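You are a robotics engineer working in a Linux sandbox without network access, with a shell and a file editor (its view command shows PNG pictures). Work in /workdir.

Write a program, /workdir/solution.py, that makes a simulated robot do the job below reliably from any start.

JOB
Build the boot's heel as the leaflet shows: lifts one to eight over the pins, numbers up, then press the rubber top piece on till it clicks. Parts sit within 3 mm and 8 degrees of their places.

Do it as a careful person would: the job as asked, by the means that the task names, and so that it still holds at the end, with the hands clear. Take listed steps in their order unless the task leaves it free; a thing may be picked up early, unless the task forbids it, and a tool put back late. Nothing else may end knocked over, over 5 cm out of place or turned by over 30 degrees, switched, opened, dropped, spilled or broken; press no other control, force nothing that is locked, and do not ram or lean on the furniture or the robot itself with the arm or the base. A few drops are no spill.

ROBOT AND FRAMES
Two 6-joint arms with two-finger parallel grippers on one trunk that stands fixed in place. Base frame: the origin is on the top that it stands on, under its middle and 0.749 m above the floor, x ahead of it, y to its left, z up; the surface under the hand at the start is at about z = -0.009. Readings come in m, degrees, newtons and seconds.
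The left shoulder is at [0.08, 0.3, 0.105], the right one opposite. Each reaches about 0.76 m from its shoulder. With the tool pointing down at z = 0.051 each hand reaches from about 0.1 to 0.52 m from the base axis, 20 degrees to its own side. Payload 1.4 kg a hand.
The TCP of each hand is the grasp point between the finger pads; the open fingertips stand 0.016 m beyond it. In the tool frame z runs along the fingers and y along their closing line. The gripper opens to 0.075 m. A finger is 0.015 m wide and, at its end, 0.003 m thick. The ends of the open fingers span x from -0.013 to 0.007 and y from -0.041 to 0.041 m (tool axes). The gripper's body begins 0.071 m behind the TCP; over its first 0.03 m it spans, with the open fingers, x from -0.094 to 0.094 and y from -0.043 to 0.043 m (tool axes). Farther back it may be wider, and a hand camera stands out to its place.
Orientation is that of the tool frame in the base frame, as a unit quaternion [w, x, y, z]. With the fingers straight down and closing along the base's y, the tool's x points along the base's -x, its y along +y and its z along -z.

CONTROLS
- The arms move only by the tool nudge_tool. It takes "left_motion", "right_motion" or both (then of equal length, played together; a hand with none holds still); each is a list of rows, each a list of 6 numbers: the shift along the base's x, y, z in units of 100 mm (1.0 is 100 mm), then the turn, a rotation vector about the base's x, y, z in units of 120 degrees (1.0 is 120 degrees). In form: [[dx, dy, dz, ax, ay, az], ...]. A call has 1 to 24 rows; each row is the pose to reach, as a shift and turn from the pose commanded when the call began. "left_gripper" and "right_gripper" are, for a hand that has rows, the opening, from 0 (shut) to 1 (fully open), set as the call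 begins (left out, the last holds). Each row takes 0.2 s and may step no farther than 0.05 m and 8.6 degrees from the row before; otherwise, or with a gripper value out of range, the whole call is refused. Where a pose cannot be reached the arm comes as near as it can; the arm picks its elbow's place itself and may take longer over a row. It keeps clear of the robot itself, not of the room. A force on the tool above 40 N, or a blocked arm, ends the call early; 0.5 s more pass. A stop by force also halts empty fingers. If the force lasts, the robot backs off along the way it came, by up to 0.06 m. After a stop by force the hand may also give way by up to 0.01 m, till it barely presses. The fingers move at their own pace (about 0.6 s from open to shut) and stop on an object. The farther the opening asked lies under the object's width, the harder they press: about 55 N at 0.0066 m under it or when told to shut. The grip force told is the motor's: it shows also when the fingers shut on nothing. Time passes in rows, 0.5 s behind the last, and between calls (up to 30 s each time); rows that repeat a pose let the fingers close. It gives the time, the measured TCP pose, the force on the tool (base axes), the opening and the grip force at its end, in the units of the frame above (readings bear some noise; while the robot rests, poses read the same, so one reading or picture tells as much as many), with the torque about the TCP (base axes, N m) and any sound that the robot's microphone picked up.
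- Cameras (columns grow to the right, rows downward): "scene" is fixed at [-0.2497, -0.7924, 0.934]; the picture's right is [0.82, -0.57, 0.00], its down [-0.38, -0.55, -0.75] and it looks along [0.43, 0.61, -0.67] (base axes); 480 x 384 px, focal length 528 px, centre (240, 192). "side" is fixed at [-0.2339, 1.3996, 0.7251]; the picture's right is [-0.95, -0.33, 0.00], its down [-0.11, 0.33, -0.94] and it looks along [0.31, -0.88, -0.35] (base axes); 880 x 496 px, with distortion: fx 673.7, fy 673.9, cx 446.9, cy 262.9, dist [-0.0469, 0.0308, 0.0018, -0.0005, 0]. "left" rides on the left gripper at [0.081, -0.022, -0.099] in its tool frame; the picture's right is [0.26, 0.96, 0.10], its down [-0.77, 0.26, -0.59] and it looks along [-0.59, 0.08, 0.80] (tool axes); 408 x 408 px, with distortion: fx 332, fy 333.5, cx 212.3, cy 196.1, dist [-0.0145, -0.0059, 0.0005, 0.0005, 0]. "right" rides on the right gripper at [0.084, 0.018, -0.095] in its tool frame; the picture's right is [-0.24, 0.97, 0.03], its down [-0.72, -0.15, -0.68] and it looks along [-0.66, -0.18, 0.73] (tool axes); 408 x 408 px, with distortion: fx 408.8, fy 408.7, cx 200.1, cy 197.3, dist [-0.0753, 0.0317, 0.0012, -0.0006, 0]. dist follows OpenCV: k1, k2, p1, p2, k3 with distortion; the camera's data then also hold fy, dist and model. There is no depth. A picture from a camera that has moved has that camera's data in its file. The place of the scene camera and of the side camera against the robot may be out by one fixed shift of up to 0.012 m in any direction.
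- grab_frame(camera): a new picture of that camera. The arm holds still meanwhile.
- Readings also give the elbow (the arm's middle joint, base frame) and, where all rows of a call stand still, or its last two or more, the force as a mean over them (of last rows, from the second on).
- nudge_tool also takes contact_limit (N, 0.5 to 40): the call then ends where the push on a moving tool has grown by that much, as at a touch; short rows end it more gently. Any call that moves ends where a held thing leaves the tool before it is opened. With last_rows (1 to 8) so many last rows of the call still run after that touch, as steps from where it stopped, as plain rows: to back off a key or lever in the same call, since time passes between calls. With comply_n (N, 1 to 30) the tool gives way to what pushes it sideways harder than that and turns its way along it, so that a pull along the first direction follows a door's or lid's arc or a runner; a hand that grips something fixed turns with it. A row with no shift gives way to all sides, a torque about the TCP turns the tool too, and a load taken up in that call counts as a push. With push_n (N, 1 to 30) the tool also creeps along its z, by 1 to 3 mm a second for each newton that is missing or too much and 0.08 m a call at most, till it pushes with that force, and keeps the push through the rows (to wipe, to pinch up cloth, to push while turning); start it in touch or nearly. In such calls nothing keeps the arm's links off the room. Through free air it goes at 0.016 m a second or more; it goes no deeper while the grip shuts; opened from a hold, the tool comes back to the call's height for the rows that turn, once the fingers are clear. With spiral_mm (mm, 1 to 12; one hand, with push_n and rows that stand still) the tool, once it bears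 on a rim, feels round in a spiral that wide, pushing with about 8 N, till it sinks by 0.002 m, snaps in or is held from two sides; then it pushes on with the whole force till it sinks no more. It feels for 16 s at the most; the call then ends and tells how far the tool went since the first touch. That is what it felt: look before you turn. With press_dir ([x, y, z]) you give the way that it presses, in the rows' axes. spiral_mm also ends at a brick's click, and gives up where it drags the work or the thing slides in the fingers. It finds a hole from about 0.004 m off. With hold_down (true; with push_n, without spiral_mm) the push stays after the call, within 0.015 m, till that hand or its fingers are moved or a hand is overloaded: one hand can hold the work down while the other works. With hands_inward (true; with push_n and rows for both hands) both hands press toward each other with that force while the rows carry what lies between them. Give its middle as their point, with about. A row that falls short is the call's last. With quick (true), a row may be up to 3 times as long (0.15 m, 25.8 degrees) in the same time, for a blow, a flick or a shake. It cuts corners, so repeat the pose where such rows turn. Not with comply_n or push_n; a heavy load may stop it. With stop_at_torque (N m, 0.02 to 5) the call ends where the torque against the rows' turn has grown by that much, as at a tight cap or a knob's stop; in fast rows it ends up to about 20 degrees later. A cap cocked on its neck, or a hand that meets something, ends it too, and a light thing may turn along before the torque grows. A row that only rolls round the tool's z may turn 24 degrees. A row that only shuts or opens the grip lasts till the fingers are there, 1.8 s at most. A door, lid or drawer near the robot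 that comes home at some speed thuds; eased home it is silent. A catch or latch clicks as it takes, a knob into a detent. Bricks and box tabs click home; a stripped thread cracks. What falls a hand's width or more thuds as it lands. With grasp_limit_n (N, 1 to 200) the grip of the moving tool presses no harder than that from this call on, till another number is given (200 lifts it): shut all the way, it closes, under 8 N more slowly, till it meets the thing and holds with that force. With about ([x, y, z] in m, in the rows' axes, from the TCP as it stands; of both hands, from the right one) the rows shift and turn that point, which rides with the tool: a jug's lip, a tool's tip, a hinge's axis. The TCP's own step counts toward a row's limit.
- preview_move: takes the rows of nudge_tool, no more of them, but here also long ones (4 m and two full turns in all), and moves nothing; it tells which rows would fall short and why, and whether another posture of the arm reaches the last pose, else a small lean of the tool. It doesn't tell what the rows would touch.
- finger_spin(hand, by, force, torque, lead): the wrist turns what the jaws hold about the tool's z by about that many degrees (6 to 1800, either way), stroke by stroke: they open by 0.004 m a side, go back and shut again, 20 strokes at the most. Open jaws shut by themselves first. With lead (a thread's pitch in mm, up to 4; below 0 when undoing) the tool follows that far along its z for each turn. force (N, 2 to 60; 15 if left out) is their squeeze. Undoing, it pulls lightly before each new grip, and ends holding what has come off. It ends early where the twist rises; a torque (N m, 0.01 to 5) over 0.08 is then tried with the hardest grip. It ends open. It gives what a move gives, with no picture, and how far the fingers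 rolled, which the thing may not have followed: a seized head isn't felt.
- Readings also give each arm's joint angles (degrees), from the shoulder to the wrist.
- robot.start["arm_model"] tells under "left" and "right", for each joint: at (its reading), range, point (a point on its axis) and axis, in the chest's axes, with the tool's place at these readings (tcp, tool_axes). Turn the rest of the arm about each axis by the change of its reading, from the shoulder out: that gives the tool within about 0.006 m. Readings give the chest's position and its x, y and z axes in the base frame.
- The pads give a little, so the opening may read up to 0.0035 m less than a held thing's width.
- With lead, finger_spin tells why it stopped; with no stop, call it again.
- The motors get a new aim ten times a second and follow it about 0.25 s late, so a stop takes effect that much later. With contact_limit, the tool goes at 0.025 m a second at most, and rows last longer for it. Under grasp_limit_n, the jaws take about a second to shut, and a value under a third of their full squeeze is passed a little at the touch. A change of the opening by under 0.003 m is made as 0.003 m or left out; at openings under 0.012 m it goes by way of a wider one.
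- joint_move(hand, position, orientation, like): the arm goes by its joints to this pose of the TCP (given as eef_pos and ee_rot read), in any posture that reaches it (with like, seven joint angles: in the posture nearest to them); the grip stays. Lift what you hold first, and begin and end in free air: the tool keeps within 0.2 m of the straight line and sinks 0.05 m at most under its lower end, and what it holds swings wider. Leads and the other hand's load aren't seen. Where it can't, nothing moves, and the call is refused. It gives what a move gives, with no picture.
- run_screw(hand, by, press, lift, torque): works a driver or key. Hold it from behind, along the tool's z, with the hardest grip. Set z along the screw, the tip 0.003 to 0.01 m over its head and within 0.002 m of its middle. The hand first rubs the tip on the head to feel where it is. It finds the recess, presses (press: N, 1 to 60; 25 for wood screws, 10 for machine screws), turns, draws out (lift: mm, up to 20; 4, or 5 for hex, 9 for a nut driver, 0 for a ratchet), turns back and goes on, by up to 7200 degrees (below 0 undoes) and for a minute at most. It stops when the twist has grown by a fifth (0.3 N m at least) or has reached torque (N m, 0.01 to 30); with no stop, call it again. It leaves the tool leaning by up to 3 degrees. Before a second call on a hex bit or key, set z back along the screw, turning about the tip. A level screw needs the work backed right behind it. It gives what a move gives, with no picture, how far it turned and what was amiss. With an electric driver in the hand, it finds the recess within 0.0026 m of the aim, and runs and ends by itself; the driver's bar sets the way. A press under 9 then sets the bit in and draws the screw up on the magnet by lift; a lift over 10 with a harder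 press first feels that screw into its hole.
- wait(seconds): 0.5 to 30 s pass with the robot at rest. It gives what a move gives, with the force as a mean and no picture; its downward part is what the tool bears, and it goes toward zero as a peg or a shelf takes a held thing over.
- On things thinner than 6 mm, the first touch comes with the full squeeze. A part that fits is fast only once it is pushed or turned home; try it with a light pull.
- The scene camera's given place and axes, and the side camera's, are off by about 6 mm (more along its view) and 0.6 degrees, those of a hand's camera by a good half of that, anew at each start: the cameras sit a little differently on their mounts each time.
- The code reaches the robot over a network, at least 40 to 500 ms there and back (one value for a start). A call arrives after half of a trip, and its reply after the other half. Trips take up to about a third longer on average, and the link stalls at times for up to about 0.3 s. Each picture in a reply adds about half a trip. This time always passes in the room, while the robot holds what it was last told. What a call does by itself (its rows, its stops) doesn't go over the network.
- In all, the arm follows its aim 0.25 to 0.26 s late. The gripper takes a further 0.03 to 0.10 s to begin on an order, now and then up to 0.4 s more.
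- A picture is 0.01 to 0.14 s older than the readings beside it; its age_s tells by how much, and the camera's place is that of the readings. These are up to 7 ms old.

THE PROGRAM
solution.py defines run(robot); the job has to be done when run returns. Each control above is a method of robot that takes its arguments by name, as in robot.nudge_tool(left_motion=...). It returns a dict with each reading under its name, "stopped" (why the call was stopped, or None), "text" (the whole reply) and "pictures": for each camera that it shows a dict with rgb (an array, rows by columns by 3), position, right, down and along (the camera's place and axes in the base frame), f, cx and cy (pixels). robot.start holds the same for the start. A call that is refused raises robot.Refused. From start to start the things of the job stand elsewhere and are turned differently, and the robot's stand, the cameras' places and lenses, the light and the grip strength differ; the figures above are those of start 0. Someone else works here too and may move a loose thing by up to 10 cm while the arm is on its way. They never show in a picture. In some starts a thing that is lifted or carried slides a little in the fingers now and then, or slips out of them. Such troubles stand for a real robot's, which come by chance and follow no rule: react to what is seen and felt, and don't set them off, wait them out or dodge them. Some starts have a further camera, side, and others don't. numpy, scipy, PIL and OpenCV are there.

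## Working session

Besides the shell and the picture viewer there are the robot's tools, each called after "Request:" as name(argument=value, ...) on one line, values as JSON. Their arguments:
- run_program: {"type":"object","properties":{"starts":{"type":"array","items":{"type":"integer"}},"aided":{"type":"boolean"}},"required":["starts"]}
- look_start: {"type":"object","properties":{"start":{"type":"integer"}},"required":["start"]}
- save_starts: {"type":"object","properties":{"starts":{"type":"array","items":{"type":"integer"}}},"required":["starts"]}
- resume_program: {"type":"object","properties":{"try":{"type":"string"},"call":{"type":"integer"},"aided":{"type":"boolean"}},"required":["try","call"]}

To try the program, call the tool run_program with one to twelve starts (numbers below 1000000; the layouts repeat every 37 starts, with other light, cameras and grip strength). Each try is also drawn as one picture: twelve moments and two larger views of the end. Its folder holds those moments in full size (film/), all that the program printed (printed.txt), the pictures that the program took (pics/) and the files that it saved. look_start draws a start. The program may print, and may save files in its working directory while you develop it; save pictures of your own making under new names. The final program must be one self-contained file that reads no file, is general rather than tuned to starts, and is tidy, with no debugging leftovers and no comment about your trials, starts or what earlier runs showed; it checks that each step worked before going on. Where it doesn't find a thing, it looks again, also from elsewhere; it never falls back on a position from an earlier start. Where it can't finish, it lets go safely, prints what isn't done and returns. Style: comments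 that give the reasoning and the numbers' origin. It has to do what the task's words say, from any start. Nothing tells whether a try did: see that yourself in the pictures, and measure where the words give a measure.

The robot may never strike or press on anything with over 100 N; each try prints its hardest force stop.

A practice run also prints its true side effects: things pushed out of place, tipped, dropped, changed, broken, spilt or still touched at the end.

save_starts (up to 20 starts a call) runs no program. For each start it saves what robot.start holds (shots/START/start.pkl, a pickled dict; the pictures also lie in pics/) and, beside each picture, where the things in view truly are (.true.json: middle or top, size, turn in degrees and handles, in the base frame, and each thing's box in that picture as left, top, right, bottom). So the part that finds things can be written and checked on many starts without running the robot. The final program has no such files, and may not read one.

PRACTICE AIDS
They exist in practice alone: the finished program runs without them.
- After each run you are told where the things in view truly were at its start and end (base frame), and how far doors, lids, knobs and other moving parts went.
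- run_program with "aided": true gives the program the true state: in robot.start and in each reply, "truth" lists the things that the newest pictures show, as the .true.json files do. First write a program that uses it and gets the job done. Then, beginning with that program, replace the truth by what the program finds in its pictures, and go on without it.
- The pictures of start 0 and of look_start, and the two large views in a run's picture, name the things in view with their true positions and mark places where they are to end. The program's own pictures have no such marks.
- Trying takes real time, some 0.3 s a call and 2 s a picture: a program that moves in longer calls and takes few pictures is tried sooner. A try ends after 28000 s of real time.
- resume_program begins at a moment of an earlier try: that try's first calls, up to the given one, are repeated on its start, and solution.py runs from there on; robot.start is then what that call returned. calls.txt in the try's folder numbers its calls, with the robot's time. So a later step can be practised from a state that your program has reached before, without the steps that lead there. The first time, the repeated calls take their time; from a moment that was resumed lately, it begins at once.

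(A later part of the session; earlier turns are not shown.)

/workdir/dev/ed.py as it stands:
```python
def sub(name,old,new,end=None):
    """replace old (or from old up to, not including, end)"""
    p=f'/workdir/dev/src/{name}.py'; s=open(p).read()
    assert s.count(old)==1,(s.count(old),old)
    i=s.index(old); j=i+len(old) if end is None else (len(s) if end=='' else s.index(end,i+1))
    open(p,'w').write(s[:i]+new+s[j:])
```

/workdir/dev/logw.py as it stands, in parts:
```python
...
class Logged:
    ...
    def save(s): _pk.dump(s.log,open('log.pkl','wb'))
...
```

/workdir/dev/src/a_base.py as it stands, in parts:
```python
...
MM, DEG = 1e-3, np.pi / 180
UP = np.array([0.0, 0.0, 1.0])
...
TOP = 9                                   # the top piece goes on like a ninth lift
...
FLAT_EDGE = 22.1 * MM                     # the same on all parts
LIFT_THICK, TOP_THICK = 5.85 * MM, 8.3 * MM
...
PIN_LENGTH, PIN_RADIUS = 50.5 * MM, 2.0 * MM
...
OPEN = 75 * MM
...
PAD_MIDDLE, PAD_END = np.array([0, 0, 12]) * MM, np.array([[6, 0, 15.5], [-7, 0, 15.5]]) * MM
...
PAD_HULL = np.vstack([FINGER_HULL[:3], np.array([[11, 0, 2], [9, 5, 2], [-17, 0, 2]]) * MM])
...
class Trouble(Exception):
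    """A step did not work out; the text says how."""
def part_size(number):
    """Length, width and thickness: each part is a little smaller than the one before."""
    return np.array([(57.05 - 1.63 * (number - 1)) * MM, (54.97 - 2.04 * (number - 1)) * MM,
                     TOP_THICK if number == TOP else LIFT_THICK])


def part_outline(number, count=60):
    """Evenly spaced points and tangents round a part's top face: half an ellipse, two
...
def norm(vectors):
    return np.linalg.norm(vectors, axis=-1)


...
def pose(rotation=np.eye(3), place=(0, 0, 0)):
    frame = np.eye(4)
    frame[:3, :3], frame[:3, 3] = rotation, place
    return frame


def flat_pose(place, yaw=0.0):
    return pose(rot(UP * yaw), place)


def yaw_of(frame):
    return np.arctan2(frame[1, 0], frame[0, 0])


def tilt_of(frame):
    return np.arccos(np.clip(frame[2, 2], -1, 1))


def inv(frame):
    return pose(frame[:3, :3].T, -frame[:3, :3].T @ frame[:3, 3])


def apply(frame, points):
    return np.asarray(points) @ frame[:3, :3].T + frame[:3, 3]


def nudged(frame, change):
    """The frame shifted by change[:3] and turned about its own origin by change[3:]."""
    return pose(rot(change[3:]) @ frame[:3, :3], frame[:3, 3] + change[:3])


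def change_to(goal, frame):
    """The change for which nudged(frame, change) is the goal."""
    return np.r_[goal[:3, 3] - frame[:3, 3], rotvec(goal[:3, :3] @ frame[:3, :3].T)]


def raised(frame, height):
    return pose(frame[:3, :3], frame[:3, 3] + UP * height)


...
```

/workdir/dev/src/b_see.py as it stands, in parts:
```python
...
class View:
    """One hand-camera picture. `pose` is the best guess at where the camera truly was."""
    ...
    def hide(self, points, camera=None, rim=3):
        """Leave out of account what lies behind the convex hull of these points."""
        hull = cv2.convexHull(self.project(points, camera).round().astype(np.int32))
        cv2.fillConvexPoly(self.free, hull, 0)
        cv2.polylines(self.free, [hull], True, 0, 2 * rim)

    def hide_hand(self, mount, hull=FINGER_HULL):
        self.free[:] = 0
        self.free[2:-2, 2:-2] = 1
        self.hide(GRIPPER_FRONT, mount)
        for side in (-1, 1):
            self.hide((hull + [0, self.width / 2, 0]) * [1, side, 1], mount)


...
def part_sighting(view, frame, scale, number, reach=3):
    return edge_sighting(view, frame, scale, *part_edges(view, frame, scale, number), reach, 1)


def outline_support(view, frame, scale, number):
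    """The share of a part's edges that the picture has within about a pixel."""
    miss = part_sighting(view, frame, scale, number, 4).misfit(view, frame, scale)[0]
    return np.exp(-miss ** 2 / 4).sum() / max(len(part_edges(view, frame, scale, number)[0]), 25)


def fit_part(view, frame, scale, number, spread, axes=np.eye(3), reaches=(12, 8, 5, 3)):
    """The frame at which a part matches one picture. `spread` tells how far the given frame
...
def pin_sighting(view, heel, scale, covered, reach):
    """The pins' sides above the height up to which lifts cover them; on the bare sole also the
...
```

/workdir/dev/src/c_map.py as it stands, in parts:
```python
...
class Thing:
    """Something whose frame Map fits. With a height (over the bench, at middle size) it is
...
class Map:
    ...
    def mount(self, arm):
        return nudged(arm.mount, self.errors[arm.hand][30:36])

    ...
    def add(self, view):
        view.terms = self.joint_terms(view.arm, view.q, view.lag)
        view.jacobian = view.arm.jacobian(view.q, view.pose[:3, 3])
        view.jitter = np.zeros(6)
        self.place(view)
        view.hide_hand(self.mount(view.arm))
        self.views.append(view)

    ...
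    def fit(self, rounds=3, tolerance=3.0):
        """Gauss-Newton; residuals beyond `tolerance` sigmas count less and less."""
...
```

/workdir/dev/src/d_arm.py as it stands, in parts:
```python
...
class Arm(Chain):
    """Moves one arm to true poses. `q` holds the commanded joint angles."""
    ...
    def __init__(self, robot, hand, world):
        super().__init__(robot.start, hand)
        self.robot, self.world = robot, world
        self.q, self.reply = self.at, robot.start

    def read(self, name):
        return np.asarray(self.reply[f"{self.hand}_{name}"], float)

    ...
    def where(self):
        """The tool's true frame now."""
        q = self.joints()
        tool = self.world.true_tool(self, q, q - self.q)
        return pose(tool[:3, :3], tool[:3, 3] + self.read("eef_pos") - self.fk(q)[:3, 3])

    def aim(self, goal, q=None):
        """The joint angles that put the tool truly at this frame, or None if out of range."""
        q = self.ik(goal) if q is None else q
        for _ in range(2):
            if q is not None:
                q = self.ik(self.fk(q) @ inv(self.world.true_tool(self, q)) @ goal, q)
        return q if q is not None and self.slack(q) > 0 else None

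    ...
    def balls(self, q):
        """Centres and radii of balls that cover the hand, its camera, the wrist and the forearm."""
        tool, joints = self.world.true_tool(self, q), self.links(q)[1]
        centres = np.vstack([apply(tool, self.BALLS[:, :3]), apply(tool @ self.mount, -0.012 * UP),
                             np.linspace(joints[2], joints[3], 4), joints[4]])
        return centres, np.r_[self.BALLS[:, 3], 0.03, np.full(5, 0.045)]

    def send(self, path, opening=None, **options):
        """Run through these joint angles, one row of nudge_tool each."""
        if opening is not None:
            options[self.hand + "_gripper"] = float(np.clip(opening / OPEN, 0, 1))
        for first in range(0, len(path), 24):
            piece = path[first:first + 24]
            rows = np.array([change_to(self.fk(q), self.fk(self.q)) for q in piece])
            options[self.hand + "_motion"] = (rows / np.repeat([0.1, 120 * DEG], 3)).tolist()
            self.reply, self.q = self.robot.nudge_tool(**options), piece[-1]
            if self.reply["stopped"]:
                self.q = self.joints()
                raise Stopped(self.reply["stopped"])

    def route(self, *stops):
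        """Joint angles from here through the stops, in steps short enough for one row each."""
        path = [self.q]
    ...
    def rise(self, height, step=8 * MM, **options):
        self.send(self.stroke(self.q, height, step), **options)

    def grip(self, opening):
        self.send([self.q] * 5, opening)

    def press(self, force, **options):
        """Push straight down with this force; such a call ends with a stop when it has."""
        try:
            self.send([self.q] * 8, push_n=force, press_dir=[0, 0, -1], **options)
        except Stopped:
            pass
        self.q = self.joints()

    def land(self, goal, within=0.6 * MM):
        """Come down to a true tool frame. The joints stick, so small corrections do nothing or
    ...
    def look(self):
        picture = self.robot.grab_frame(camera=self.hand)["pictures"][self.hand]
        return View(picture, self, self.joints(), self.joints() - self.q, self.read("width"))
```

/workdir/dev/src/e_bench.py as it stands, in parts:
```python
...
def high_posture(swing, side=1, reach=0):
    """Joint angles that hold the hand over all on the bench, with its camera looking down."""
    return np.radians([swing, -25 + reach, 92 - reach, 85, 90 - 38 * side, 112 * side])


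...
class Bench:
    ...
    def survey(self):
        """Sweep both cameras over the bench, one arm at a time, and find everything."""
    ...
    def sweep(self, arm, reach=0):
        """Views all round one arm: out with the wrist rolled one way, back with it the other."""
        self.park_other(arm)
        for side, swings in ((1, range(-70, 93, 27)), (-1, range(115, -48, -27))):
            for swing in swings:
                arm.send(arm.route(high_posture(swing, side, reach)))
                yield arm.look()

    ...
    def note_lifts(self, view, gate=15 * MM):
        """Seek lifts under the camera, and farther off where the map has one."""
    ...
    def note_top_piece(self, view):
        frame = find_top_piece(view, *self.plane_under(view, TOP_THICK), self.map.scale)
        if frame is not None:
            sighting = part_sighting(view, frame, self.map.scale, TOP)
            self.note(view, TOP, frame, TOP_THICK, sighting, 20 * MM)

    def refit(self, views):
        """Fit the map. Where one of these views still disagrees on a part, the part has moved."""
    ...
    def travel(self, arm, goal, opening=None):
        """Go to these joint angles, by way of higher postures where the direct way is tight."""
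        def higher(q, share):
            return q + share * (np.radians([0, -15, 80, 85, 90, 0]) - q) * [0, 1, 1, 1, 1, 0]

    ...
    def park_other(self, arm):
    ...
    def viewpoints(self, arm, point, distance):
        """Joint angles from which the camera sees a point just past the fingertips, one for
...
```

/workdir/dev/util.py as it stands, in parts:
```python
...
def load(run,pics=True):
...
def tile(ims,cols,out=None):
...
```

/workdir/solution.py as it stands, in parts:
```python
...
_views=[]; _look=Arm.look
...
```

```bash
cd /workdir/dev && cat src/f_job.py; cat hooks.py x2.py st.py mk.sh ed.py logw.py util.py held.py
```

```text
# ---------------------------------------------------------------------------------- the job

Grasp = collections.namedtuple("Grasp", "arm tool opening cost")      # tool: in the part's frame


class Job(Bench):
    HOVER = 45 * MM

    def __init__(self, robot):
        super().__init__(robot)
        self.uppermost = None             # the lift that went on last
        self.held = None                  # the frame of the part in the hand, in the tool's frame

    def measure_heel(self):
        """Look at the pins from every side that each arm can reach."""
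        views = []
        for arm in self.arms[::-1]:
            for q in self.viewpoints(arm, apply(self.heel.frame, 30 * MM * UP), 0.21):
                self.park_other(arm)
                self.travel(arm, q)
                views.append(arm.look())
                self.map.add(views[-1])
                self.note_lifts(views[-1], 30 * MM)
        lifts = [view.sightings for view in views]
        for reach in (14, 6, 5):
            for view, sightings in zip(views, lifts):
                pins = pin_sighting(view, self.heel.frame, self.map.scale, 0, reach)
                view.sightings = sightings + [(self.heel, pins)]
            self.map.fit(2, 30)
            self.map.fit()

    def place_of(self, number):
        """A part's frame on the finished heel."""
        height = (number - 1) * LIFT_THICK + part_size(number)[2]
        return raised(self.heel.frame, height * self.map.scale)

    def over_pins(self, number, gap):
        return raised(self.heel.frame, (PIN_LENGTH + part_size(number)[2]) * self.map.scale + gap)

    def grasps(self, number, frame):
        """Ways to take a part by its edges, each with each arm."""
        length, width, thick = part_size(number) * self.map.scale
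        ribs = [home.frame[:3, 0] for home in self.homes
                if norm(home.frame[:3, 3] - frame[:3, 3]) < 8 * MM]
        for quarter, lean in itertools.product(range(4), np.arange(-12, 37, 6) * DEG):
            axes, lengthwise = tool_axes(quarter * 90 * DEG, lean), quarter % 2
            # Beside the ribs the fingertips may reach past the lift; elsewhere they end above it.
            beside = any(abs(rib @ frame[:3, :3] @ axes[:, 1]) < 0.3 for rib in ribs)
            place = -axes @ PAD_MIDDLE
            place[0] += (FLAT_EDGE * self.map.scale - length / 2) * lengthwise
            place[2] = (-1.5 * MM if beside else 0.5 * MM) - thick - (PAD_END @ axes[2]).min()
            for arm in self.arms:
                yield Grasp(arm, pose(axes, place), length if lengthwise else width,
                            2 * lengthwise + 12 * lean ** 2)

    def effort(self, grasp, frame, height):
        """How awkward it is to bring a part down to this frame from that much higher."""
        arm, cost, q = grasp.arm, 0, None
        for tool in (raised(frame @ grasp.tool, height), frame @ grasp.tool):
            q = arm.aim(tool, q)
            if q is None:
                return np.inf
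            slack, room = arm.slack(q) - 1.5 * DEG, self.room(*arm.balls(q)) + 5 * MM
            if min(slack, room) <= 0:
                return np.inf
            cost += 3 * DEG / slack + 10 * MM / room + 3 * norm(tool[:3, 3] - arm.points[0])
        return cost

    def plan(self, number):
        """The grasp to take a part with, and where to lay it down first, turned or nearer,
        if no grasp is good both where it lies and at the heel (else None)."""
        frame, place = self.parts[number].frame, self.place_of(number)
        grasps = list(self.grasps(number, frame))
        drop = self.over_pins(number, 20 * MM)[2, 3] - place[2, 3]

        def with_effort(costs, frame, height=self.HOVER):
            return np.array([cost + self.effort(grasp, frame, height) if cost < np.inf else cost
                             for grasp, cost in zip(grasps, costs)])
        here = with_effort([grasp.cost for grasp in grasps], frame)
        there = with_effort([grasp.cost for grasp in grasps], place, drop)
        direct = with_effort(there, frame)
        best = direct.min(), grasps[direct.argmin()], None
        spots = self.bare_spots + UP * part_size(number)[2] * self.map.scale
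        others = np.array([thing.frame[:3, 3] for thing in self.parts.values()])
        spots = spots[norm(spots[:, None] - others).min(1) > 0.09]
        handy = sum(abs(norm(spots - grasps[costs.argmin()].arm.points[0]) - 0.3) for costs in (here, there))
        for index, spot in enumerate([frame[:3, 3], *spots[np.argsort(handy + 0.3 * norm(spots - frame[:3, 3]))[:8]]]):
            if best[0] < (14 if index == 0 else 24):
                break
            for yaw in np.arange(0, 360, 30) * DEG:
                rest = flat_pose(spot, yaw_of(frame) + yaw)
                second = with_effort(there, rest).min()
                first = with_effort(here + second, rest)
                if first.min() < best[0]:
                    best = first.min(), grasps[first.argmin()], rest
        if best[0] == np.inf:
            raise Trouble("no arm can bring it to the heel")
        return best[1:]

    def observe(self, arm, number):
        """Take a picture, bring the map up to date, and tell whether it shows this loose part."""
        view = arm.look()
        self.map.add(view)
        if number == TOP:
            self.note_top_piece(view)
        else:
            self.note_lifts(view)
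        self.map.fit(2, 30)
        self.refit([view])
        return any(thing is self.parts.get(number) for thing, _ in view.sightings)

    def lay_down(self, arm, number, rest):
        self.travel(arm, arm.aim(raised(rest, self.HOVER) @ inv(self.held)))
        arm.land(raised(rest, 12 * MM) @ inv(self.held), 1.5 * MM)
        arm.rise(rest[2, 3] + 0.5 * MM - (arm.where() @ self.held)[2, 3], 3 * MM)
        arm.grip(arm.read("width") + 16 * MM)
        self.held = None
        self.parts[number] = Thing(rest, (rest[2, 3] - self.map.bench) / self.map.scale)
        arm.rise(self.HOVER)
        self.observe(arm, number)

    def take(self, number, grasp):
        arm, planned = grasp.arm, self.parts[number].frame
        self.park_other(arm)
        self.travel(arm, arm.aim(raised(planned @ grasp.tool, self.HOVER)), OPEN)
        for last in (False, True):
            if not self.observe(arm, number):
                del self.parts[number]
                raise Trouble("it is no longer where it was")
            frame = self.parts[number].frame
            change = change_to(frame, planned)
            if norm(change[:3]) > (3 if last else 12) * MM or norm(change[3:]) > 10 * DEG:
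                arm.rise(self.HOVER * last)
                raise Trouble("it has moved")
            if not last:
                planned = frame
                arm.land(raised(frame @ grasp.tool, 14 * MM), MM)
        arm.grip(grasp.opening + 16 * MM)
        arm.rise((frame @ grasp.tool)[2, 3] - arm.where()[2, 3], 2.5 * MM)
        arm.grip(0)
        self.held = inv(arm.where()) @ frame
        del self.parts[number]
        arm.rise(self.HOVER)
        self.see_held(arm, number)

    def see_held(self, arm, number):
        """Measure how the part sits in the fingers."""
        view, scale = arm.look(), self.map.scale
        self.map.add(view)
        view.hide_hand(self.map.mount(arm), PAD_HULL)
        fits = [fit_part(view, view.tool @ self.held, scale, number,
                         [3 * MM, 2 * MM, 3 * MM, 3 * DEG, 6 * DEG, 3 * DEG], view.tool[:3, :3], reaches)
                for reaches in ((5, 4, 3), (14, 9, 5, 4, 3))]
        frame = max(fits, key=lambda fit: outline_support(view, fit, scale, number))
        view.support = outline_support(view, frame, scale, number)
        self.held = inv(view.tool) @ frame
        view.hide_hand(self.map.mount(arm))
        outline = part_outline(number)[0]
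        view.hide(apply(frame, np.vstack([outline, outline - UP * part_size(number)[2]]) * scale))
        return view

    def note_heel(self, view):
        scale = self.map.scale
        for reach in (7, 4):
            view.sightings = [(self.heel, pin_sighting(view, self.heel.frame, scale, self.stacked * LIFT_THICK, reach))] * (self.stacked < 8 and 1) if self.stacked < 8 else []
            if self.stacked:
                view.sightings.append((self.uppermost, part_sighting(view, self.uppermost.frame, scale, self.stacked, reach - 1)))
            self.map.fit()

    def line_up(self, arm, number):
        self.travel(arm, arm.aim(self.over_pins(number, 20 * MM) @ inv(self.held)))
        unread = np.zeros(6)              # what the picture shows and the readings do not
        for _ in range(4):
            arm.land(nudged(self.over_pins(number, 5 * MM) @ inv(self.held), -unread))
            view = self.see_held(arm, number)
            self.note_heel(view)
            unread = change_to(view.tool, arm.where())
            if norm(change_to(self.heel.frame, view.tool @ self.held)[:2]) < 0.7 * MM:
                break

    def height_over(self, arm, frame):
        return (arm.where() @ self.held)[2, 3] - frame[2, 3]

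    def thread(self, arm, number):
        self.line_up(arm, number)
        place = self.place_of(number)
        arm.rise(max(-18 * MM, MM - self.height_over(arm, place)), 2 * MM)
        self.see_held(arm, number)
        if self.height_over(arm, self.over_pins(number, -5 * MM)) > 0:
            arm.press(8, spiral_mm=4)
            self.see_held(arm, number)
        if number == TOP:
            arm.press(25)
            self.see_held(arm, number)
        elif self.height_over(arm, place) > 3 * MM:
            arm.rise(1.5 * MM - self.height_over(arm, place), 4 * MM)
            self.see_held(arm, number)
        arm.grip(OPEN)
        arm.rise(self.over_pins(number, 20 * MM)[2, 3] - place[2, 3])
        view = arm.look()
        self.map.add(view)
        view.held, view.number = inv(view.tool) @ place, number
        self.stacked = number
        self.uppermost = Thing(place, number * LIFT_THICK, heel=self.heel)
        if number < TOP:
            self.note_heel(view)



import pickle as _pk
np.set_printoptions(precision=1,suppress=True,linewidth=200)
def _dump(b,name='state.pkl'):
    import copy
    arms={a.hand:{k:v for k,v in vars(a).items() if k not in('robot','world','reply')} for a in b.arms}
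    things=list(dict.fromkeys([t for v in _views for t,_ in v.sightings]+list(b.parts.values())+([b.heel] if b.heel else [])))
    views=[{**{k:x for k,x in vars(v).items() if k not in('arm','sightings','rgb','free')},'hand':v.arm.hand,'inmap':any(v is w for w in b.map.views),'sightings':[(things.index(t),vars(s)) for t,s in v.sightings]} for v in _views]
    _pk.dump(dict(arms=arms,things=[vars(t) for t in things],views=views,parts={k:things.index(t) for k,t in b.parts.items()},heel=things.index(b.heel) if b.heel else None,leaflet=b.leaflet,stacked=b.stacked,
      errors=b.map.errors,scale=b.map.scale,bench=b.map.bench,tips={h:(_views.index(v),vars(s)) for h,(v,s) in b.map.fingertips.items()}),open(name,'wb'))
_views=[]; _look=Arm.look
def _l(self):
    v=_look(self); v.index=len(_views); _views.append(v); return v
Arm.look=_l
def main(robot):
    b=Job(robot); out=open('trace.txt','w')
    sh=b.see_held
    def see(arm,n):
        v=sh(arm,n); v.held=b.held; v.number=n; f=v.tool@b.held; c=change_to(b.held,inv(G[0])); h=change_to(inv(b.heel.frame)@f,np.eye(4))
        print('  v%d'%v.index,'held',c[:3]/MM,(c[3:]/DEG).round().astype(int),'sup %.2f'%v.support,*(('heel',h[:3]/MM,(h[3:]/DEG).round().astype(int)) if norm(h[:2])<0.03 else ()),'F',arm.read('wrist_force').round().astype(int),file=out); return v
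    pr=Arm.press
    def press(a,f,**k): p=a.where()[:3,3]; pr(a,f,**k); print('  PRESS',f,k,(a.where()[:3,3]-p)/MM,a.reply['stopped'],[l for l in a.reply['text'].split('\n') if l[:4] not in('left','righ','ches','time','stop')],file=out)
    Arm.press=press
    b.see_held=see; G=[0]
    try:
        b.survey(); b.measure_heel()
        for n in range(1,10):
          for k in range(4):
            g,rest=b.plan(n); G[0]=g.tool
            print(n,g.arm.hand,round(np.arctan2(-g.tool[0,1],g.tool[1,1])/DEG),round(np.arcsin(-g.tool[2,0])/DEG),'op %.1f'%(g.opening/MM),rest is not None,file=out)
            try: b.take(n,g)
            except Stopped: raise
            except Trouble as e: print(e,file=out); continue
            if rest is None: b.thread(g.arm,n); break
            b.lay_down(g.arm,n,rest)
    except Trouble as e: print(e)
    finally: _dump(b); out.close()
import sys,time,json,glob
exec(''.join(open(f).read() for f in sorted(glob.glob('/workdir/dev/src/[a-z]_*.py'))))
from util import *
def mk(cls,d):
    o=cls.__new__(cls); o.__dict__.update(d); return o
def state(run,name='state.pkl'):
    if not run.startswith('/'): run='/workdir/runs/'+run
    S=pickle.load(open(f'{run}/{name}','rb')); b=mk(globals().get('Job',Bench),{}); b.map=M=Map()
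    arms={h:mk(Arm,{**d,'world':M}) for h,d in S['arms'].items()}; b.arms=list(arms.values())
    things=[mk(Thing,d) for d in S['things']]
    fs=sorted([f for f in glob.glob(f'{run}/pics/*.png') if re.search(r'/(?!000_)\d+_(left|right).png',f)],key=lambda f:int(os.path.basename(f).split('_')[0]))
    V=[]
    for i,d in enumerate(S['views']):
        v=mk(View,d); v.arm=arms[d['hand']]; v.sightings=[(things[k],mk(Sighting,s)) for k,s in d['sightings']]
        v.file=fs[i] if i<len(fs) else None; v.rgb=cv2.imread(v.file)[...,::-1].copy() if v.file else np.zeros((408,408,3),np.uint8); v.free=np.ones(v.rgb.shape[:2],np.uint8); V.append(v)
    M.errors,M.scale,M.bench=S['errors'],S['scale'],S['bench']; M.views=[v for v in V if v.inmap]
    M.fingertips={h:(V[i],mk(Sighting,s)) for h,(i,s) in S['tips'].items()}
    for v in V: v.hide_hand(M.mount(v.arm))
    b.parts={k:things[i] for k,i in S['parts'].items()}; b.heel=things[S['heel']] if S['heel'] is not None else None; b.leaflet=S['leaflet']; b.stacked=S['stacked']
    return b,V
def truth(s):
    T=json.load(open(f'/workdir/shots/{s%37}/pics/000_scene.true.json'))['things']
    return [t for t in T if t['name']=='heel lift'],{t['name']:t for t in T}
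def crop(v,point,half,zoom,marks=()):
    c=v.project(point); A=np.array([[-zoom,0,zoom*(c[0]+half)],[0,-zoom,zoom*(c[1]+half)]],float)
    im=cv2.warpAffine(v.rgb,A,(int(2*half*zoom),)*2,flags=cv2.INTER_CUBIC)
    for px,col in marks:
        for p in np.reshape(px,(-1,2)): cv2.circle(im,tuple((np.clip(A@np.r_[p,1],-999,9999)*16).round().astype(int).tolist()),20,col,-1,cv2.LINE_AA,4)
    cv2.putText(im,str(getattr(v,'index','')),(3,14),0,0.5,(255,255,0),1)
    return im
#!/bin/bash
# mk.sh [experiment.py]: development build with logging
cd /workdir/dev
{ cat src/[a-z]_*.py | sed 's/^def run(robot)/def main(robot)/'; cat hooks.py; [ -n "$1" ] && cat "$1"; cat logw.py; } > ../solution.py
python3 -m py_compile ../solution.py
def sub(name,old,new,end=None):
    """replace old (or from old up to, not including, end)"""
    p=f'/workdir/dev/src/{name}.py'; s=open(p).read()
    assert s.count(old)==1,(s.count(old),old)
    i=s.index(old); j=i+len(old) if end is None else (len(s) if end=='' else s.index(end,i+1))
    open(p,'w').write(s[:i]+new+s[j:])

import pickle as _pk, time as _tm
class Logged:
    def __init__(s, robot):
        s._r=robot; s.start=robot.start; s.Refused=robot.Refused; s.log=[('start',{},s._strip(robot.start))]
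    def _strip(s,r):
        r=dict(r); r['pictures']={c:{k:v for k,v in p.items() if k!='rgb'} for c,p in r.get('pictures',{}).items()}; return r
    def __getattr__(s,n):
        f=getattr(s._r,n)
        def g(**k):
            try: r=f(**k)
            except s.Refused as e:
                s.log.append((n,k,'refused: '+str(e))); raise
            s.log.append((n,k,s._strip(r))); return r
        return g
    def note(s,*a): s.log.append(('note',a,None))
    def save(s): _pk.dump(s.log,open('log.pkl','wb'))
def run(robot):
    r=Logged(robot)
    try: main(r)
    finally: r.save()
import pickle,glob,cv2,numpy as np,os,re
np.set_printoptions(precision=2,suppress=True,linewidth=170)
def load(run,pics=True):
    log=pickle.load(open(f'{run}/log.pkl','rb'))
    fs=sorted(glob.glob(f'{run}/pics/*.png'),key=lambda f:int(os.path.basename(f).split('_')[0]))
    later=[f for f in fs if not os.path.basename(f).startswith('000_')]; k=0
    for n,a,r in log:
        if isinstance(r,dict):
            for c,p in r['pictures'].items():
                if n=='start': f=f'{run}/pics/000_{c}.png'
                else:
                    f=later[k] if k<len(later) else None; k+=1
                p['file']=f
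                if pics and f: p['rgb']=cv2.imread(f)[...,::-1].copy()
    return log
def tile(ims,cols,out=None):
    h=max(i.shape[0] for i in ims); w=max(i.shape[1] for i in ims); rows=(len(ims)+cols-1)//cols
    M=np.zeros((rows*h,cols*w,3),np.uint8)
    for k,i in enumerate(ims):
        if i.ndim==2: i=np.dstack([i]*3)
        M[k//cols*h:k//cols*h+i.shape[0],k%cols*w:k%cols*w+i.shape[1]]=np.clip(i,0,255)
    if out: cv2.imwrite(out,M[...,::-1])
    return M
from st import *
b,V=state(sys.argv[1]); M=b.map; ims=[]
for i in map(int,sys.argv[2:]):
    v=V[i]; f=v.tool@v.held; sg=part_sighting(v,f,M.scale,v.number)
    ims.append(crop(v,f[:3,3],115,2.2,[(sg.pixels,(255,0,255)),(v.project(apply(f,np.vstack([sg.points,HOLES])*M.scale)),(0,0,255)),(v.project(apply(b.heel.frame,(HOLES+UP*PIN_LENGTH)*M.scale)),(0,255,0))]))
print(M.scale); tile(ims,3,'/tmp/o.png')
```

```bash
cd /workdir/runs/012_start0 && ls && cat trace.txt printed.txt | head -60; ls pics | tail -8; tail -12 calls.txt; cd /workdir/dev; rm -f /tmp/o.png; python3 - <<'E'
from util import *
fs=sorted(glob.glob('/workdir/runs/012_start0/pics/*.png'))[-4:]
tile([cv2.imread(f)[...,::-1] for f in fs],2,'/tmp/o.png')
E
```

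```text
calls.txt
film
film.png
log.pkl
pics
printed.txt
solution.py
state.pkl
trace.txt
1 right 180 0 op 54.2 True
  v36 held [-0.2 -0.5  1.4] [ 0  0 -1] sup 0.91 F [-1 -1 -2]
1 right 180 24 op 54.2 False
  v40 held [ 0.3 -0.6  2.1] [0 0 0] sup 0.87 F [ 2 -1 -6]
  v41 held [ 0.3 -0.6  1.9] [0 1 0] sup 0.90 heel [ 0.2  0.1 61. ] [0 0 0] F [4 4 2]
  v42 held [ 0.3 -0.5  2. ] [0 1 0] sup 0.95 heel [-0.4 -1.9 55. ] [ 1  1 -1] F [3 2 6]
  PRESS 8 {'spiral_mm': 4} [  2.5   2.3 -49.8] stopped in row 8 (right hand): it sank and bears again, or is held from two sides; the commanded pose is now the measured one ['the right tool went since the first touch: [0.002, 0.0027, -0.0505]']
  v43 held [ 0.3 -0.8  1.9] [0 2 0] sup 0.84 heel [-3.1  0.4  5.2] [ 1  0 -1] F [0 0 0]
2 left 0 24 op 52.2 False
  v47 held [-1.1  0.4 -0.6] [1 1 0] sup 0.94 F [ 0 -1 -4]
  v48 held [-1.7  0.6  0.3] [0 1 0] sup 0.95 heel [ 1.1 -0.3 60.2] [ 1 -1  0] F [ 2 -2  1]
  v49 held [-1.7  0.5  0.3] [0 1 0] sup 0.96 heel [-0.4  0.7 60.9] [0 0 0] F [ 4 -3  3]
  v50 held [-1.8  0.5  0.4] [0 1 0] sup 0.95 heel [ 0.3  0.3 61.1] [0 0 0] F [ 5 -4  3]
  v51 held [-1.8  0.5  0.5] [0 0 0] sup 0.92 heel [ 0.9  0.5 42.4] [ 0 -1  0] F [ 4 -3  3]
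  v52 held [-1.1  0.2 -0.5] [0 1 0] sup 0.88 heel [-0.4 -0.2 15.1] [ 0 -1  0] F [ 6 -5  4]
3 right 180 24 op 50.2 False
  v56 held [-1.7 -0.6  1.1] [0 0 0] sup 0.93 F [ 0  0 -4]
  v57 held [-2.  -0.7  1.4] [0 0 0] sup 0.95 heel [ 0.  -0.5 60.9] [0 0 0] F [5 3 2]
  v58 held [-1.9 -0.6  1.3] [0 0 0] sup 0.95 heel [-1.6 -0.7 43.5] [0 0 0] F [5 4 3]
  v59 held [-1.8 -0.6  1.2] [0 0 0] sup 0.88 heel [-1.5 -0.3 19.5] [0 0 0] F [5 5 4]
4 left 0 24 op 48.1 False
it is no longer where it was
Traceback (most recent call last):
  File "solution.py", line 1286, in main
    g,rest=b.plan(n); G[0]=g.tool
           ~~~~~~^^^
  File "solution.py", line 1121, in plan
    frame, place = self.parts[number].frame, self.place_of(number)
                   ~~~~~~~~~~^^^^^^^^
KeyError: 4

During handling of the above exception, another exception occurred:

Traceback (most recent call last):
  File "solution.py", line 1314, in run
    try: main(r)
         ~~~~^^^
  File "solution.py", line 1294, in main
    finally: _dump(b); out.close()
             ~~~~~^^^
  File "solution.py", line 1266, in _dump
    _pk.dump(dict(arms=arms,things=[vars(t) for t in things],views=views,parts={k:things.index(t) for k,t in b.parts.items()},heel=things.index(b.heel) if b.heel else None,leaflet=b.leaflet,stacked=b.stacked,
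    ~~~~~~~~^^^^^^^^^^^^^^^^^^^^^^^^^^^^^^^^^^^^^^^^^^^^^^^^^^^^^^^^^^^^^^^^^^^^^^^^^^^^^^^^^^^^^^^^^^^^^^^^^^^^^^^^^^^^^^^^^^^^^^^^^^^^^^^^^^^^^^^^^^^^^^^^^^^^^^^^^^^^^^^^^^^^^^^^^^^^^^^^^^^^^^^^^^^^^^^^^^^^
_pickle.PicklingError: Can't pickle <class '<run_path>.Thing'>: import of module '<run_path>' failed
223_right.json
223_right.png
226_right.json
226_right.png
231_left.json
231_left.png
236_left.json
236_left.png
187 403.9 s nudge_tool
188 406.4 s nudge_tool
189 406.7 s grab_frame
190 413.5 s nudge_tool
191 416.9 s nudge_tool
192 422.4 s nudge_tool
193 422.7 s grab_frame
194 425.9 s nudge_tool
195 428.6 s nudge_tool
196 431.3 s nudge_tool
197 433.9 s nudge_tool
198 434.3 s grab_frame
```

View /tmp/o.png

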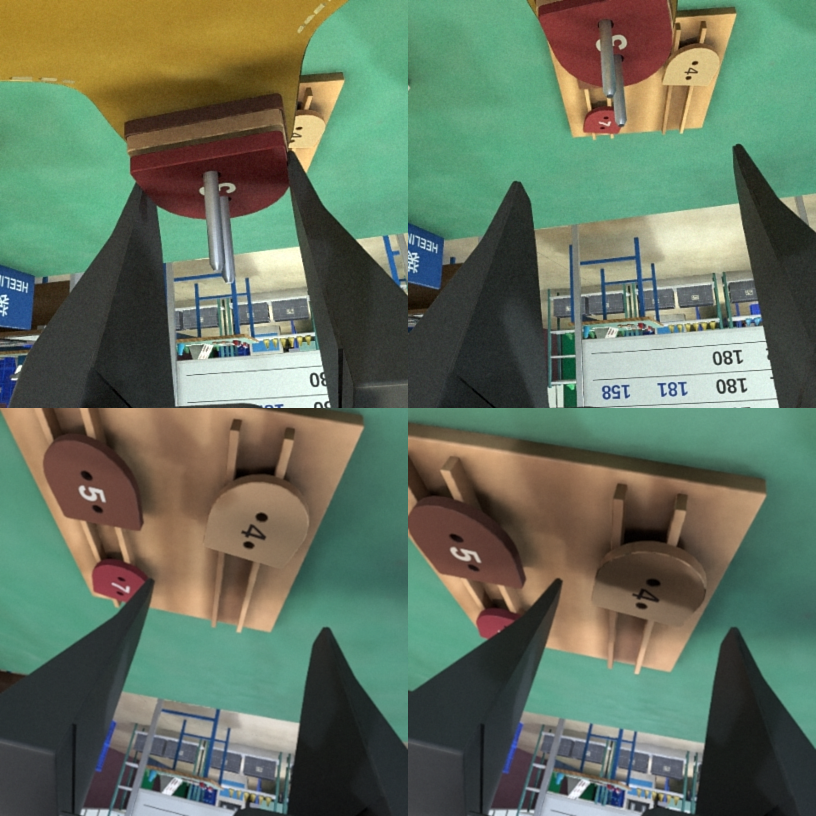

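```bash
cd /workdir/dev && cat > hooks.py <<'E'

import pickle as _pk, sys as _sys, types as _types, copy as _copy, time as _time
np.set_printoptions(precision=1,suppress=True,linewidth=200)
View.__getstate__=lambda s:{k:v for k,v in vars(s).items() if k not in('rgb','free')}
Arm.__getstate__=lambda s:{k:v for k,v in vars(s).items() if k not in('robot','reply')}
_jobs=[]; _views=[]; _out=open('trace.txt','w')
def _dump(name='state.pkl'):
    m=_types.ModuleType(__name__); m.__dict__.update(globals()); _sys.modules[__name__]=m
    _pk.dump((_jobs[0],_views),open(name,'wb')); _out.flush()
def _p(*a): print(*a,file=_out)
def _wrap(cls,name,after=None,before=None):
    f=getattr(cls,name)
    def g(self,*a,**k):
        pre=before(self,*a,**k) if before else None
        try: r=f(self,*a,**k)
        except Trouble as e:
            if not getattr(e,'told',0): _p('  !!',name,e,'(after v%d)'%(len(_views)-1)); e.told=1
            raise
        if after: after(self,r,pre,*a,**k)
        return r
    setattr(cls,name,g)
def _i(v): return np.round(v).astype(int)
def _c(c): return '%s %s'%(c[:3]/MM,_i(c[3:]/DEG))
def _a(s,v,pre): v.index=len(_views); _views.append(v)
_wrap(Arm,'look',_a)
_wrap(Job,'__init__',lambda s,r,pre,*a:_jobs.append(s))
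def _a(s,r,pre,*a,**k):
    h=[l for l in s.reply['text'].split('\n') if l.startswith('heard')]
    if h: _p('  ',h,'t',s.reply['time_s'])
_wrap(Arm,'send',_a)
def _a(s,r,pre,*a,**k): _p('  PRESS',a,k,(s.where()[:3,3]-pre)/MM,'F',_i(s.read('wrist_force')),(s.reply['stopped'] or '')[15:-45],[l[-26:] for l in s.reply['text'].split('\n') if l[:4] not in('left','righ','ches','time','stop')])
_wrap(Arm,'press',_a,lambda s,*a,**k:s.where()[:3,3])
def _a(s,r,pre):
    g,rest=r; s.G=g.tool; f=s.parts[s.number].frame
    _p(s.number,g.arm.hand,round(np.arctan2(-g.tool[0,1],g.tool[1,1])/DEG),round(np.arcsin(-g.tool[2,0])/DEG),'op %.1f'%(g.opening/MM),'at',_i((f[:3,3]-UP*s.map.bench)/MM),'tilt %.0f'%(tilt_of(f)/DEG),'REST %s'%_i(rest[:3,3]/MM) if rest is not None else '','t %d cpu %d'%(max(a.reply['time_s'] for a in s.arms),_time.process_time()))
_wrap(Job,'plan',_a)
def _a(s,v,pre):
    v.held=s.held; v.number=s.number; f=v.tool@s.held; h=change_to(inv(s.heel.frame)@f,np.eye(4))
    w=_copy.copy(v); w.rgb=v.rgb; w.free=v.free.copy(); w.hide_hand(s.map.mount(s.arm),PAD_HULL)
    _p('  v%d'%v.index,'held',_c(change_to(s.held,inv(s.G))),'sup %.2f'%outline_support(w,f,s.map.scale,s.number),'w %.1f'%(v.width/MM),'heel '+_c(h) if norm(h[:2])<0.03 else '','F',_i(s.arm.read('wrist_force')))
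_wrap(Job,'see_held',_a)
def _a(s,r,pre,*a):
    v=_views[-1]; t=''
    for n in range(s.number,min(s.number+2,10)):
        f=s.fit_on_heel(v,n); t+=' | %d: %s sup %.2f'%(n,_c(change_to(f,s.place_of(n))),outline_support(v,f,s.map.scale,n))
        if n==s.number: v.held=inv(v.tool)@f; v.number=n
    _p('  v%d'%v.index,'home',r,t)
_wrap(Job,'lies_home',_a)
_wrap(Job,'search',lambda s,r,pre,*a:_p('  search -> v%d'%_views[-1].index))
for _n in ('take','thread','lay_down','line_up','recover','press_on'): _wrap(Job,_n)
E
python3 - <<'E'
s=open('logw.py').read()
s=s.replace("    finally: r.save()","    finally: r.save(); _dump()")
open('logw.py','w').write(s)
s=open('st.py').read()
i=s.index('def state'); j=s.index('def truth')
s=s[:i]+'''class U(pickle.Unpickler):
    def find_class(s,m,n): return globals()[n] if m in('<run_path>','__main__') else super().find_class(m,n)
def state(run,name='state.pkl'):
    if not run.startswith('/'): run='/workdir/runs/'+run
    b,V=U(open(f'{run}/{name}','rb')).load()
    fs=sorted([f for f in glob.glob(f'{run}/pics/*.png') if re.search(r'/(?!000_)\\d+_(left|right).png',f)],key=lambda f:int(os.path.basename(f).split('_')[0]))
    for i,v in enumerate(V):
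        v.file=fs[i] if i<len(fs) else None; v.rgb=cv2.imread(v.file)[...,::-1].copy() if v.file else np.zeros((408,408,3),np.uint8); v.free=np.ones(v.rgb.shape[:2],np.uint8)
        v.hide_hand(b.map.mount(v.arm))
    return b,V
'''+s[j:]
open('st.py','w').write(s)

from ed import sub
sub('d_arm','''        self.q, self.reply = self.at, robot.start
''','''        self.q, self.reply = self.at, robot.start
        self.clicked = False
''')
sub('d_arm','''            self.reply, self.q = self.robot.nudge_tool(**options), piece[-1]
''','''            try:
                self.reply, self.q = self.robot.nudge_tool(**options), piece[-1]
            except self.robot.Refused as refusal:
                raise Trouble(f"a move was refused ({refusal})") from refusal
            self.clicked |= "click" in self.reply["text"].partition("heard:")[2].split("\\n")[0]
''')
sub('e_bench','''        def higher(q, share):
''','''        if goal is None:
            raise Trouble("a pose is out of reach")

        def higher(q, share):
''')
E
cat > src/f_job.py <<'E'
# ---------------------------------------------------------------------------------- the job

Grasp = collections.namedtuple("Grasp", "arm tool opening cost")      # tool: in the part's frame


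class Job(Bench):
    """Puts the parts on, one at a time: `number` is the part in work and `arm` the arm at it."""

    HOVER = 45 * MM                       # from here the camera has a part well in view

    def __init__(self, robot):
        super().__init__(robot)
        self.number, self.arm = 1, self.arms[0]
        self.held = None                  # the held part's frame, in the tool's frame
        self.taken_at = None              # the tool's frame when it shut on that part
        self.lost_at = None               # where to begin the search for a part
        self.uppermost = None             # the lift that went on last

    def measure_heel(self):
        """Look at the pins from every side that each arm can reach."""
        views = []
        for arm in self.arms[::-1]:
            for q in self.viewpoints(arm, apply(self.heel.frame, 30 * MM * UP), 0.21):
                self.park_other(arm)
                self.travel(arm, q)
                views.append(arm.look())
                self.map.add(views[-1])
                self.note_lifts(views[-1], 30 * MM)
        lifts = [view.sightings for view in views]
        for reach in (14, 6, 5):
            for view, sightings in zip(views, lifts):
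                pins = pin_sighting(view, self.heel.frame, self.map.scale, 0, reach)
                view.sightings = sightings + [(self.heel, pins)]
            self.map.fit(2, 30)
            self.map.fit()

    def place_of(self, number):
        """A part's frame on the finished heel."""
        height = (number - 1) * LIFT_THICK + part_size(number)[2]
        return raised(self.heel.frame, height * self.map.scale)

    def over_pins(self, gap):
        """The part's frame with this gap between its underside and the pins' tips."""
        height = PIN_LENGTH + part_size(self.number)[2]
        return raised(self.heel.frame, height * self.map.scale + gap)

    def height_over(self, frame):
        return (self.arm.where() @ self.held)[2, 3] - frame[2, 3]

    def grasps(self, frame):
        """Ways to take the part by its edges, each with each arm."""
        length, width, thick = part_size(self.number) * self.map.scale
        ribs = [home.frame[:3, 0] for home in self.homes
                if norm(home.frame[:3, 3] - frame[:3, 3]) < 8 * MM]
        for quarter, lean in itertools.product(range(4), np.arange(-12, 37, 6) * DEG):
            axes, lengthwise = tool_axes(quarter * 90 * DEG, lean), quarter % 2
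            # Beside the ribs the fingertips may reach past the lift; elsewhere they end above it.
            beside = any(abs(rib @ frame[:3, :3] @ axes[:, 1]) < 0.3 for rib in ribs)
            place = -axes @ PAD_MIDDLE
            place[0] += (FLAT_EDGE * self.map.scale - length / 2) * lengthwise
            place[2] = (-1.5 * MM if beside else 0.5 * MM) - thick - (PAD_END @ axes[2]).min()
            for arm in self.arms:
                yield Grasp(arm, pose(axes, place), length if lengthwise else width,
                            2 * lengthwise + 12 * lean ** 2)

    def effort(self, grasp, frame, height):
        """How awkward it is to bring a part down to this frame from that much higher."""
        arm, cost, q = grasp.arm, 0, None
        for tool in (raised(frame @ grasp.tool, height), frame @ grasp.tool):
            q = arm.aim(tool, q)
            if q is None:
                return np.inf
            slack, room = arm.slack(q) - 1.5 * DEG, self.room(*arm.balls(q)) + 5 * MM
            if min(slack, room) <= 0:
                return np.inf
            cost += 3 * DEG / slack + 10 * MM / room + 3 * norm(tool[:3, 3] - arm.points[0])
        return cost

    def plan(self):
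        """The grasp to take the part with, and where to lay it down first, turned or nearer,
        if no grasp is good both where it lies and at the heel (else None)."""
        frame, place = self.parts[self.number].frame, self.place_of(self.number)
        grasps = list(self.grasps(frame))

        def with_effort(costs, frame, height=self.HOVER):
            return np.array([cost + self.effort(grasp, frame, height) if cost < np.inf else cost
                             for grasp, cost in zip(grasps, costs)])
        own = [grasp.cost for grasp in grasps]
        here = with_effort(own, frame)
        there = with_effort(own, place, self.over_pins(20 * MM)[2, 3] - place[2, 3])
        direct = here + there - own
        best = direct.min(), grasps[direct.argmin()], None
        spots = self.bare_spots + UP * part_size(self.number)[2] * self.map.scale
        others = np.array([thing.frame[:3, 3] for thing in self.parts.values()])
        spots = spots[norm(spots[:, None] - others).min(1) > 0.09]
        detour = 0.3 * norm(spots - frame[:3, 3])
        for costs in (here, there):       # a hand turns most freely 0.3 m from its shoulder
            detour += abs(norm(spots - grasps[costs.argmin()].arm.points[0]) - 0.3)
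        for index, spot in enumerate([frame[:3, 3], *spots[np.argsort(detour)[:8]]]):
            if best[0] < (14 if index == 0 else 24):
                break
            for yaw in np.arange(0, 360, 30) * DEG:
                rest = flat_pose(spot, yaw_of(frame) + yaw)
                first = with_effort(here + with_effort(there, rest).min(), rest)
                if first.min() < best[0]:
                    best = first.min(), grasps[first.argmin()], rest
        if best[0] == np.inf:
            raise Trouble("no arm can bring it to the heel")
        return best[1:]

    def observe(self, arm):
        """Take a picture, bring the map up to date, and tell whether it shows the part loose."""
        view, number, scale = arm.look(), self.number, self.map.scale

        def sighted():
            return any(thing is self.parts.get(number) for thing, _ in view.sightings)
        self.map.add(view)
        self.note_lifts(view)
        if number in self.parts and not sighted():        # in shadow only the outline shows
            frame = fit_part(view, self.parts[number].frame, scale, number,
                             [3 * MM, 3 * MM, 2 * MM, DEG, DEG, 4 * DEG])
            if outline_support(view, frame, scale, number) > 0.75:
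                view.sightings.append((self.parts[number], part_sighting(view, frame, scale, number)))
        if number == TOP and not sighted():
            self.note_top_piece(view)
        self.map.fit(2, 30)
        self.refit([view])
        return sighted()

    def search(self):
        """Look where the part was last, then all over the bench."""
        places = [] if self.lost_at is None else [np.r_[self.lost_at[:2], self.map.bench]]
        arms = sorted(self.arms, key=lambda arm: arm is not self.arm)
        stops = [(arm, q) for place in places for arm in arms
                 for q in sorted(self.viewpoints(arm, place, 0.28), key=lambda q: norm(q - arm.q))]
        stops += [(arm, q) for reach in (0, 25) for arm in arms for q in sweep_postures(reach)]
        for self.arm, q in stops:
            self.park_other(self.arm)
            self.travel(self.arm, q, OPEN)
            if self.observe(self.arm):
                return
        raise Trouble("it is nowhere to be seen")

    def take(self, grasp):
        """Come down over the part in two steps, with a look at each, then grip and lift it."""
        arm, planned = grasp.arm, self.parts[self.number].frame
        self.arm, self.lost_at = arm, planned[:3, 3]
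        self.park_other(arm)
        self.travel(arm, arm.aim(raised(planned @ grasp.tool, self.HOVER)), OPEN)
        for near in (False, True):
            if not self.observe(arm):
                del self.parts[self.number]
                raise Trouble("it is no longer where it was")
            frame = self.parts[self.number].frame
            change = change_to(frame, planned)
            if norm(change[:3]) > (4 if near else 12) * MM or norm(change[3:]) > 10 * DEG:
                raise Trouble("it has moved")
            if not near:
                planned = frame
                arm.land(raised(frame @ grasp.tool, 14 * MM), MM)
        arm.grip(grasp.opening + 16 * MM)
        arm.rise((frame @ grasp.tool)[2, 3] - arm.where()[2, 3], 2.5 * MM)
        arm.grip(0)
        del self.parts[self.number]
        if abs(arm.read("width") + PAD_GIVE - grasp.opening) > 3 * MM:
            raise Trouble("the fingers did not shut on its edges")
        self.taken_at = arm.where()
        self.held = inv(self.taken_at) @ frame
        arm.rise(self.HOVER)
        self.see_held()

    def see_held(self):
        """Measure how the part sits in the fingers. Gives the view, with the part masked out."""
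        arm, number, scale = self.arm, self.number, self.map.scale
        view = arm.look()
        self.map.add(view)
        view.hide_hand(self.map.mount(arm), PAD_HULL)
        spread = [3 * MM, 2 * MM, 3 * MM, 3 * DEG, 6 * DEG, 3 * DEG]
        fits = [fit_part(view, view.tool @ self.held, scale, number, spread, view.tool[:3, :3], reaches)
                for reaches in ((5, 4, 3), (14, 9, 5, 4, 3))]
        frame = max(fits, key=lambda fit: outline_support(view, fit, scale, number))
        if outline_support(view, frame, scale, number) < 0.5:
            raise Trouble("it does not sit well in the fingers")
        self.held = inv(view.tool) @ frame
        view.hide_hand(self.map.mount(arm))
        outline = part_outline(number)[0]
        view.hide(apply(frame, np.vstack([outline, outline - UP * part_size(number)[2]]) * scale))
        return view

    def lay_down(self, tool):
        """Set the held part down with the tool at this frame."""
        arm = self.arm
        self.travel(arm, arm.aim(raised(tool, self.HOVER)))
        arm.land(raised(tool, 12 * MM), 1.5 * MM)
        arm.rise(tool[2, 3] + 0.5 * MM - arm.where()[2, 3], 3 * MM)
        arm.grip(arm.read("width") + 16 * MM)
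        rest, self.held, self.lost_at = tool @ self.held, None, tool[:3, 3]
        self.parts[self.number] = Thing(rest, (rest[2, 3] - self.map.bench) / self.map.scale)
        arm.rise(self.HOVER)
        self.observe(arm)

    def note_heel(self, view):
        """Tie a view to the heel by what shows of the pins and of the uppermost lift."""
        scale, covered = self.map.scale, self.stacked * LIFT_THICK
        for reach in (7, 4):
            view.sightings = []
            if covered < PIN_LENGTH - 5 * MM:
                pins = pin_sighting(view, self.heel.frame, scale, covered, reach)
                view.sightings.append((self.heel, pins))
            if self.stacked:
                edges = part_sighting(view, self.uppermost.frame, scale, self.stacked, reach - 1)
                view.sightings.append((self.uppermost, edges))
            self.map.fit()

    def line_up(self):
        """Hold the part just over the pins. One picture shows both, so the arm's errors cancel."""
        arm, unread = self.arm, np.zeros(6)       # what the picture shows and the readings do not
        self.travel(arm, arm.aim(self.over_pins(20 * MM) @ inv(self.held)))
        for _ in range(4):
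            arm.land(nudged(self.over_pins(5 * MM) @ inv(self.held), -unread))
            view = self.see_held()
            self.note_heel(view)
            unread = change_to(view.tool, arm.where())
            if norm(change_to(self.heel.frame, view.tool @ self.held)[:2]) < 0.7 * MM:
                break

    def thread(self):
        """Bring a lift down the pins. It is let go only when it is well past their tips."""
        arm, place = self.arm, self.place_of(self.number)
        for _ in range(3):
            self.line_up()
            arm.rise(max(-18 * MM, MM - self.height_over(place)), 2 * MM)
            self.see_held()
            if self.height_over(self.over_pins(-5 * MM)) > 0:
                arm.press(8, spiral_mm=4)
                self.see_held()
            if self.height_over(self.over_pins(-5 * MM)) < 0:
                break
            arm.rise(20 * MM)
        else:
            raise Trouble("its holes do not find the pins")
        if self.height_over(place) > 3 * MM:
            arm.rise(1.5 * MM - self.height_over(place), 4 * MM)
        self.let_go()

    def press_on(self):
        """Set the top piece on the pins' tips and press it until it clicks."""
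        arm = self.arm
        self.line_up()
        arm.clicked = False
        arm.rise(-2 * MM - self.height_over(self.place_of(TOP)), 2 * MM)
        self.see_held()
        for force in (8, 16, 24, 30):
            arm.press(force)
            self.see_held()
            if arm.clicked:
                break
        self.let_go()

    def let_go(self):
        """Open the hand and take it straight up, at the heel to over the pins."""
        tool, self.held = self.arm.where(), None
        self.arm.grip(OPEN)
        self.arm.rise(self.clear_height(tool))

    def clear_height(self, tool):
        """How far the tool has to rise from this frame before it may move sideways."""
        floor = self.map.bench + 30 * MM
        if norm((tool - self.heel.frame)[:2, 3]) < 0.06:
            floor = self.heel.frame[2, 3] + 40 * MM
        return max(floor + self.HOVER - tool[2, 3], 0)

    def fit_on_heel(self, view, number):
        return fit_part(view, self.place_of(number), self.map.scale, number,
                        [MM, MM, MM, DEG / 2, DEG / 2, 3 * DEG], reaches=(8, 5, 4, 3))

    def lies_home(self):
        """Look whether the part lies in its place on the heel, and if so book it."""
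        view, place = self.arm.look(), self.place_of(self.number)
        self.map.add(view)
        frame = self.fit_on_heel(view, self.number)
        if (outline_support(view, frame, self.map.scale, self.number) < 0.55
                or abs(change_to(frame, place)[2]) > 3 * MM):
            return False
        self.stacked = self.number
        if self.number != TOP:
            self.uppermost = Thing(frame, self.number * LIFT_THICK, heel=self.heel)
            self.note_heel(view)
        return True

    def check_heel(self):
        """Whether the part lies home, as seen from where the hand is or from another side."""
        if self.lies_home():
            return True
        for q in self.viewpoints(self.arm, self.place_of(self.number)[:3, 3], 0.2):
            self.travel(self.arm, q)
            if self.lies_home():
                return True
        return False

    def recover(self):
        """Get the hand empty and clear; a part that it still holds goes back where it lay."""
        arm = self.arm
        if self.held is not None:
            self.lost_at = arm.where()[:3, 3]
            try:
                arm.grip(0)
                if arm.read("width") > part_size(self.number)[1] - 10 * MM:
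                    arm.rise(self.clear_height(arm.where()), 4 * MM)
                    self.lay_down(raised(self.taken_at, 2 * MM))
            except Trouble:
                self.lost_at = arm.where()[:3, 3]
        self.let_go()

    def put_on(self, number):
        """Get one part onto the heel, beginning anew whenever a step has not worked."""
        self.number, self.lost_at = number, None
        for _ in range(10):
            if number not in self.parts:
                self.search()
            grasp, rest = self.plan()
            try:
                self.take(grasp)
                if rest is not None:
                    self.lay_down(rest @ inv(self.held))
                    continue
                self.lost_at = self.heel.frame[:3, 3]
                self.press_on() if number == TOP else self.thread()
            except Trouble as trouble:
                print(f"Part {number}: {trouble}.")
                self.recover()
            if norm((self.lost_at - self.heel.frame[:3, 3])[:2]) < 0.03 and self.check_heel():
                return
        raise Trouble("ten attempts have failed")


def run(robot):
    job = Job(robot)
    try:
        job.survey()
        job.measure_heel()
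        for number in range(1, TOP + 1):
            job.put_on(number)
        print("The heel is built: eight lifts, and the top piece has clicked home.")
    except Trouble as trouble:
        print(f"Not done: parts {job.stacked + 1} to {TOP} are not on the heel; {trouble}.")
    job.park_other(None)
E
python3 - <<'E'
from ed import sub
sub('e_bench','''def tool_axes(heading''','''def sweep_postures(reach=0):
    """High postures all round an arm: out with the wrist rolled one way, back with it the other."""
    return [high_posture(swing, side, reach)
            for side, swings in ((1, range(-70, 93, 27)), (-1, range(115, -48, -27)))
            for swing in swings]


def tool_axes(heading''')
sub('e_bench','''    def sweep(self, arm, reach=0):''','''    def sweep(self, arm):
        self.park_other(arm)
        for q in sweep_postures():
            arm.send(arm.route(q))
            yield arm.look()

''','    def plane_under')
E
./mk.sh
```

```text
(no output)
```

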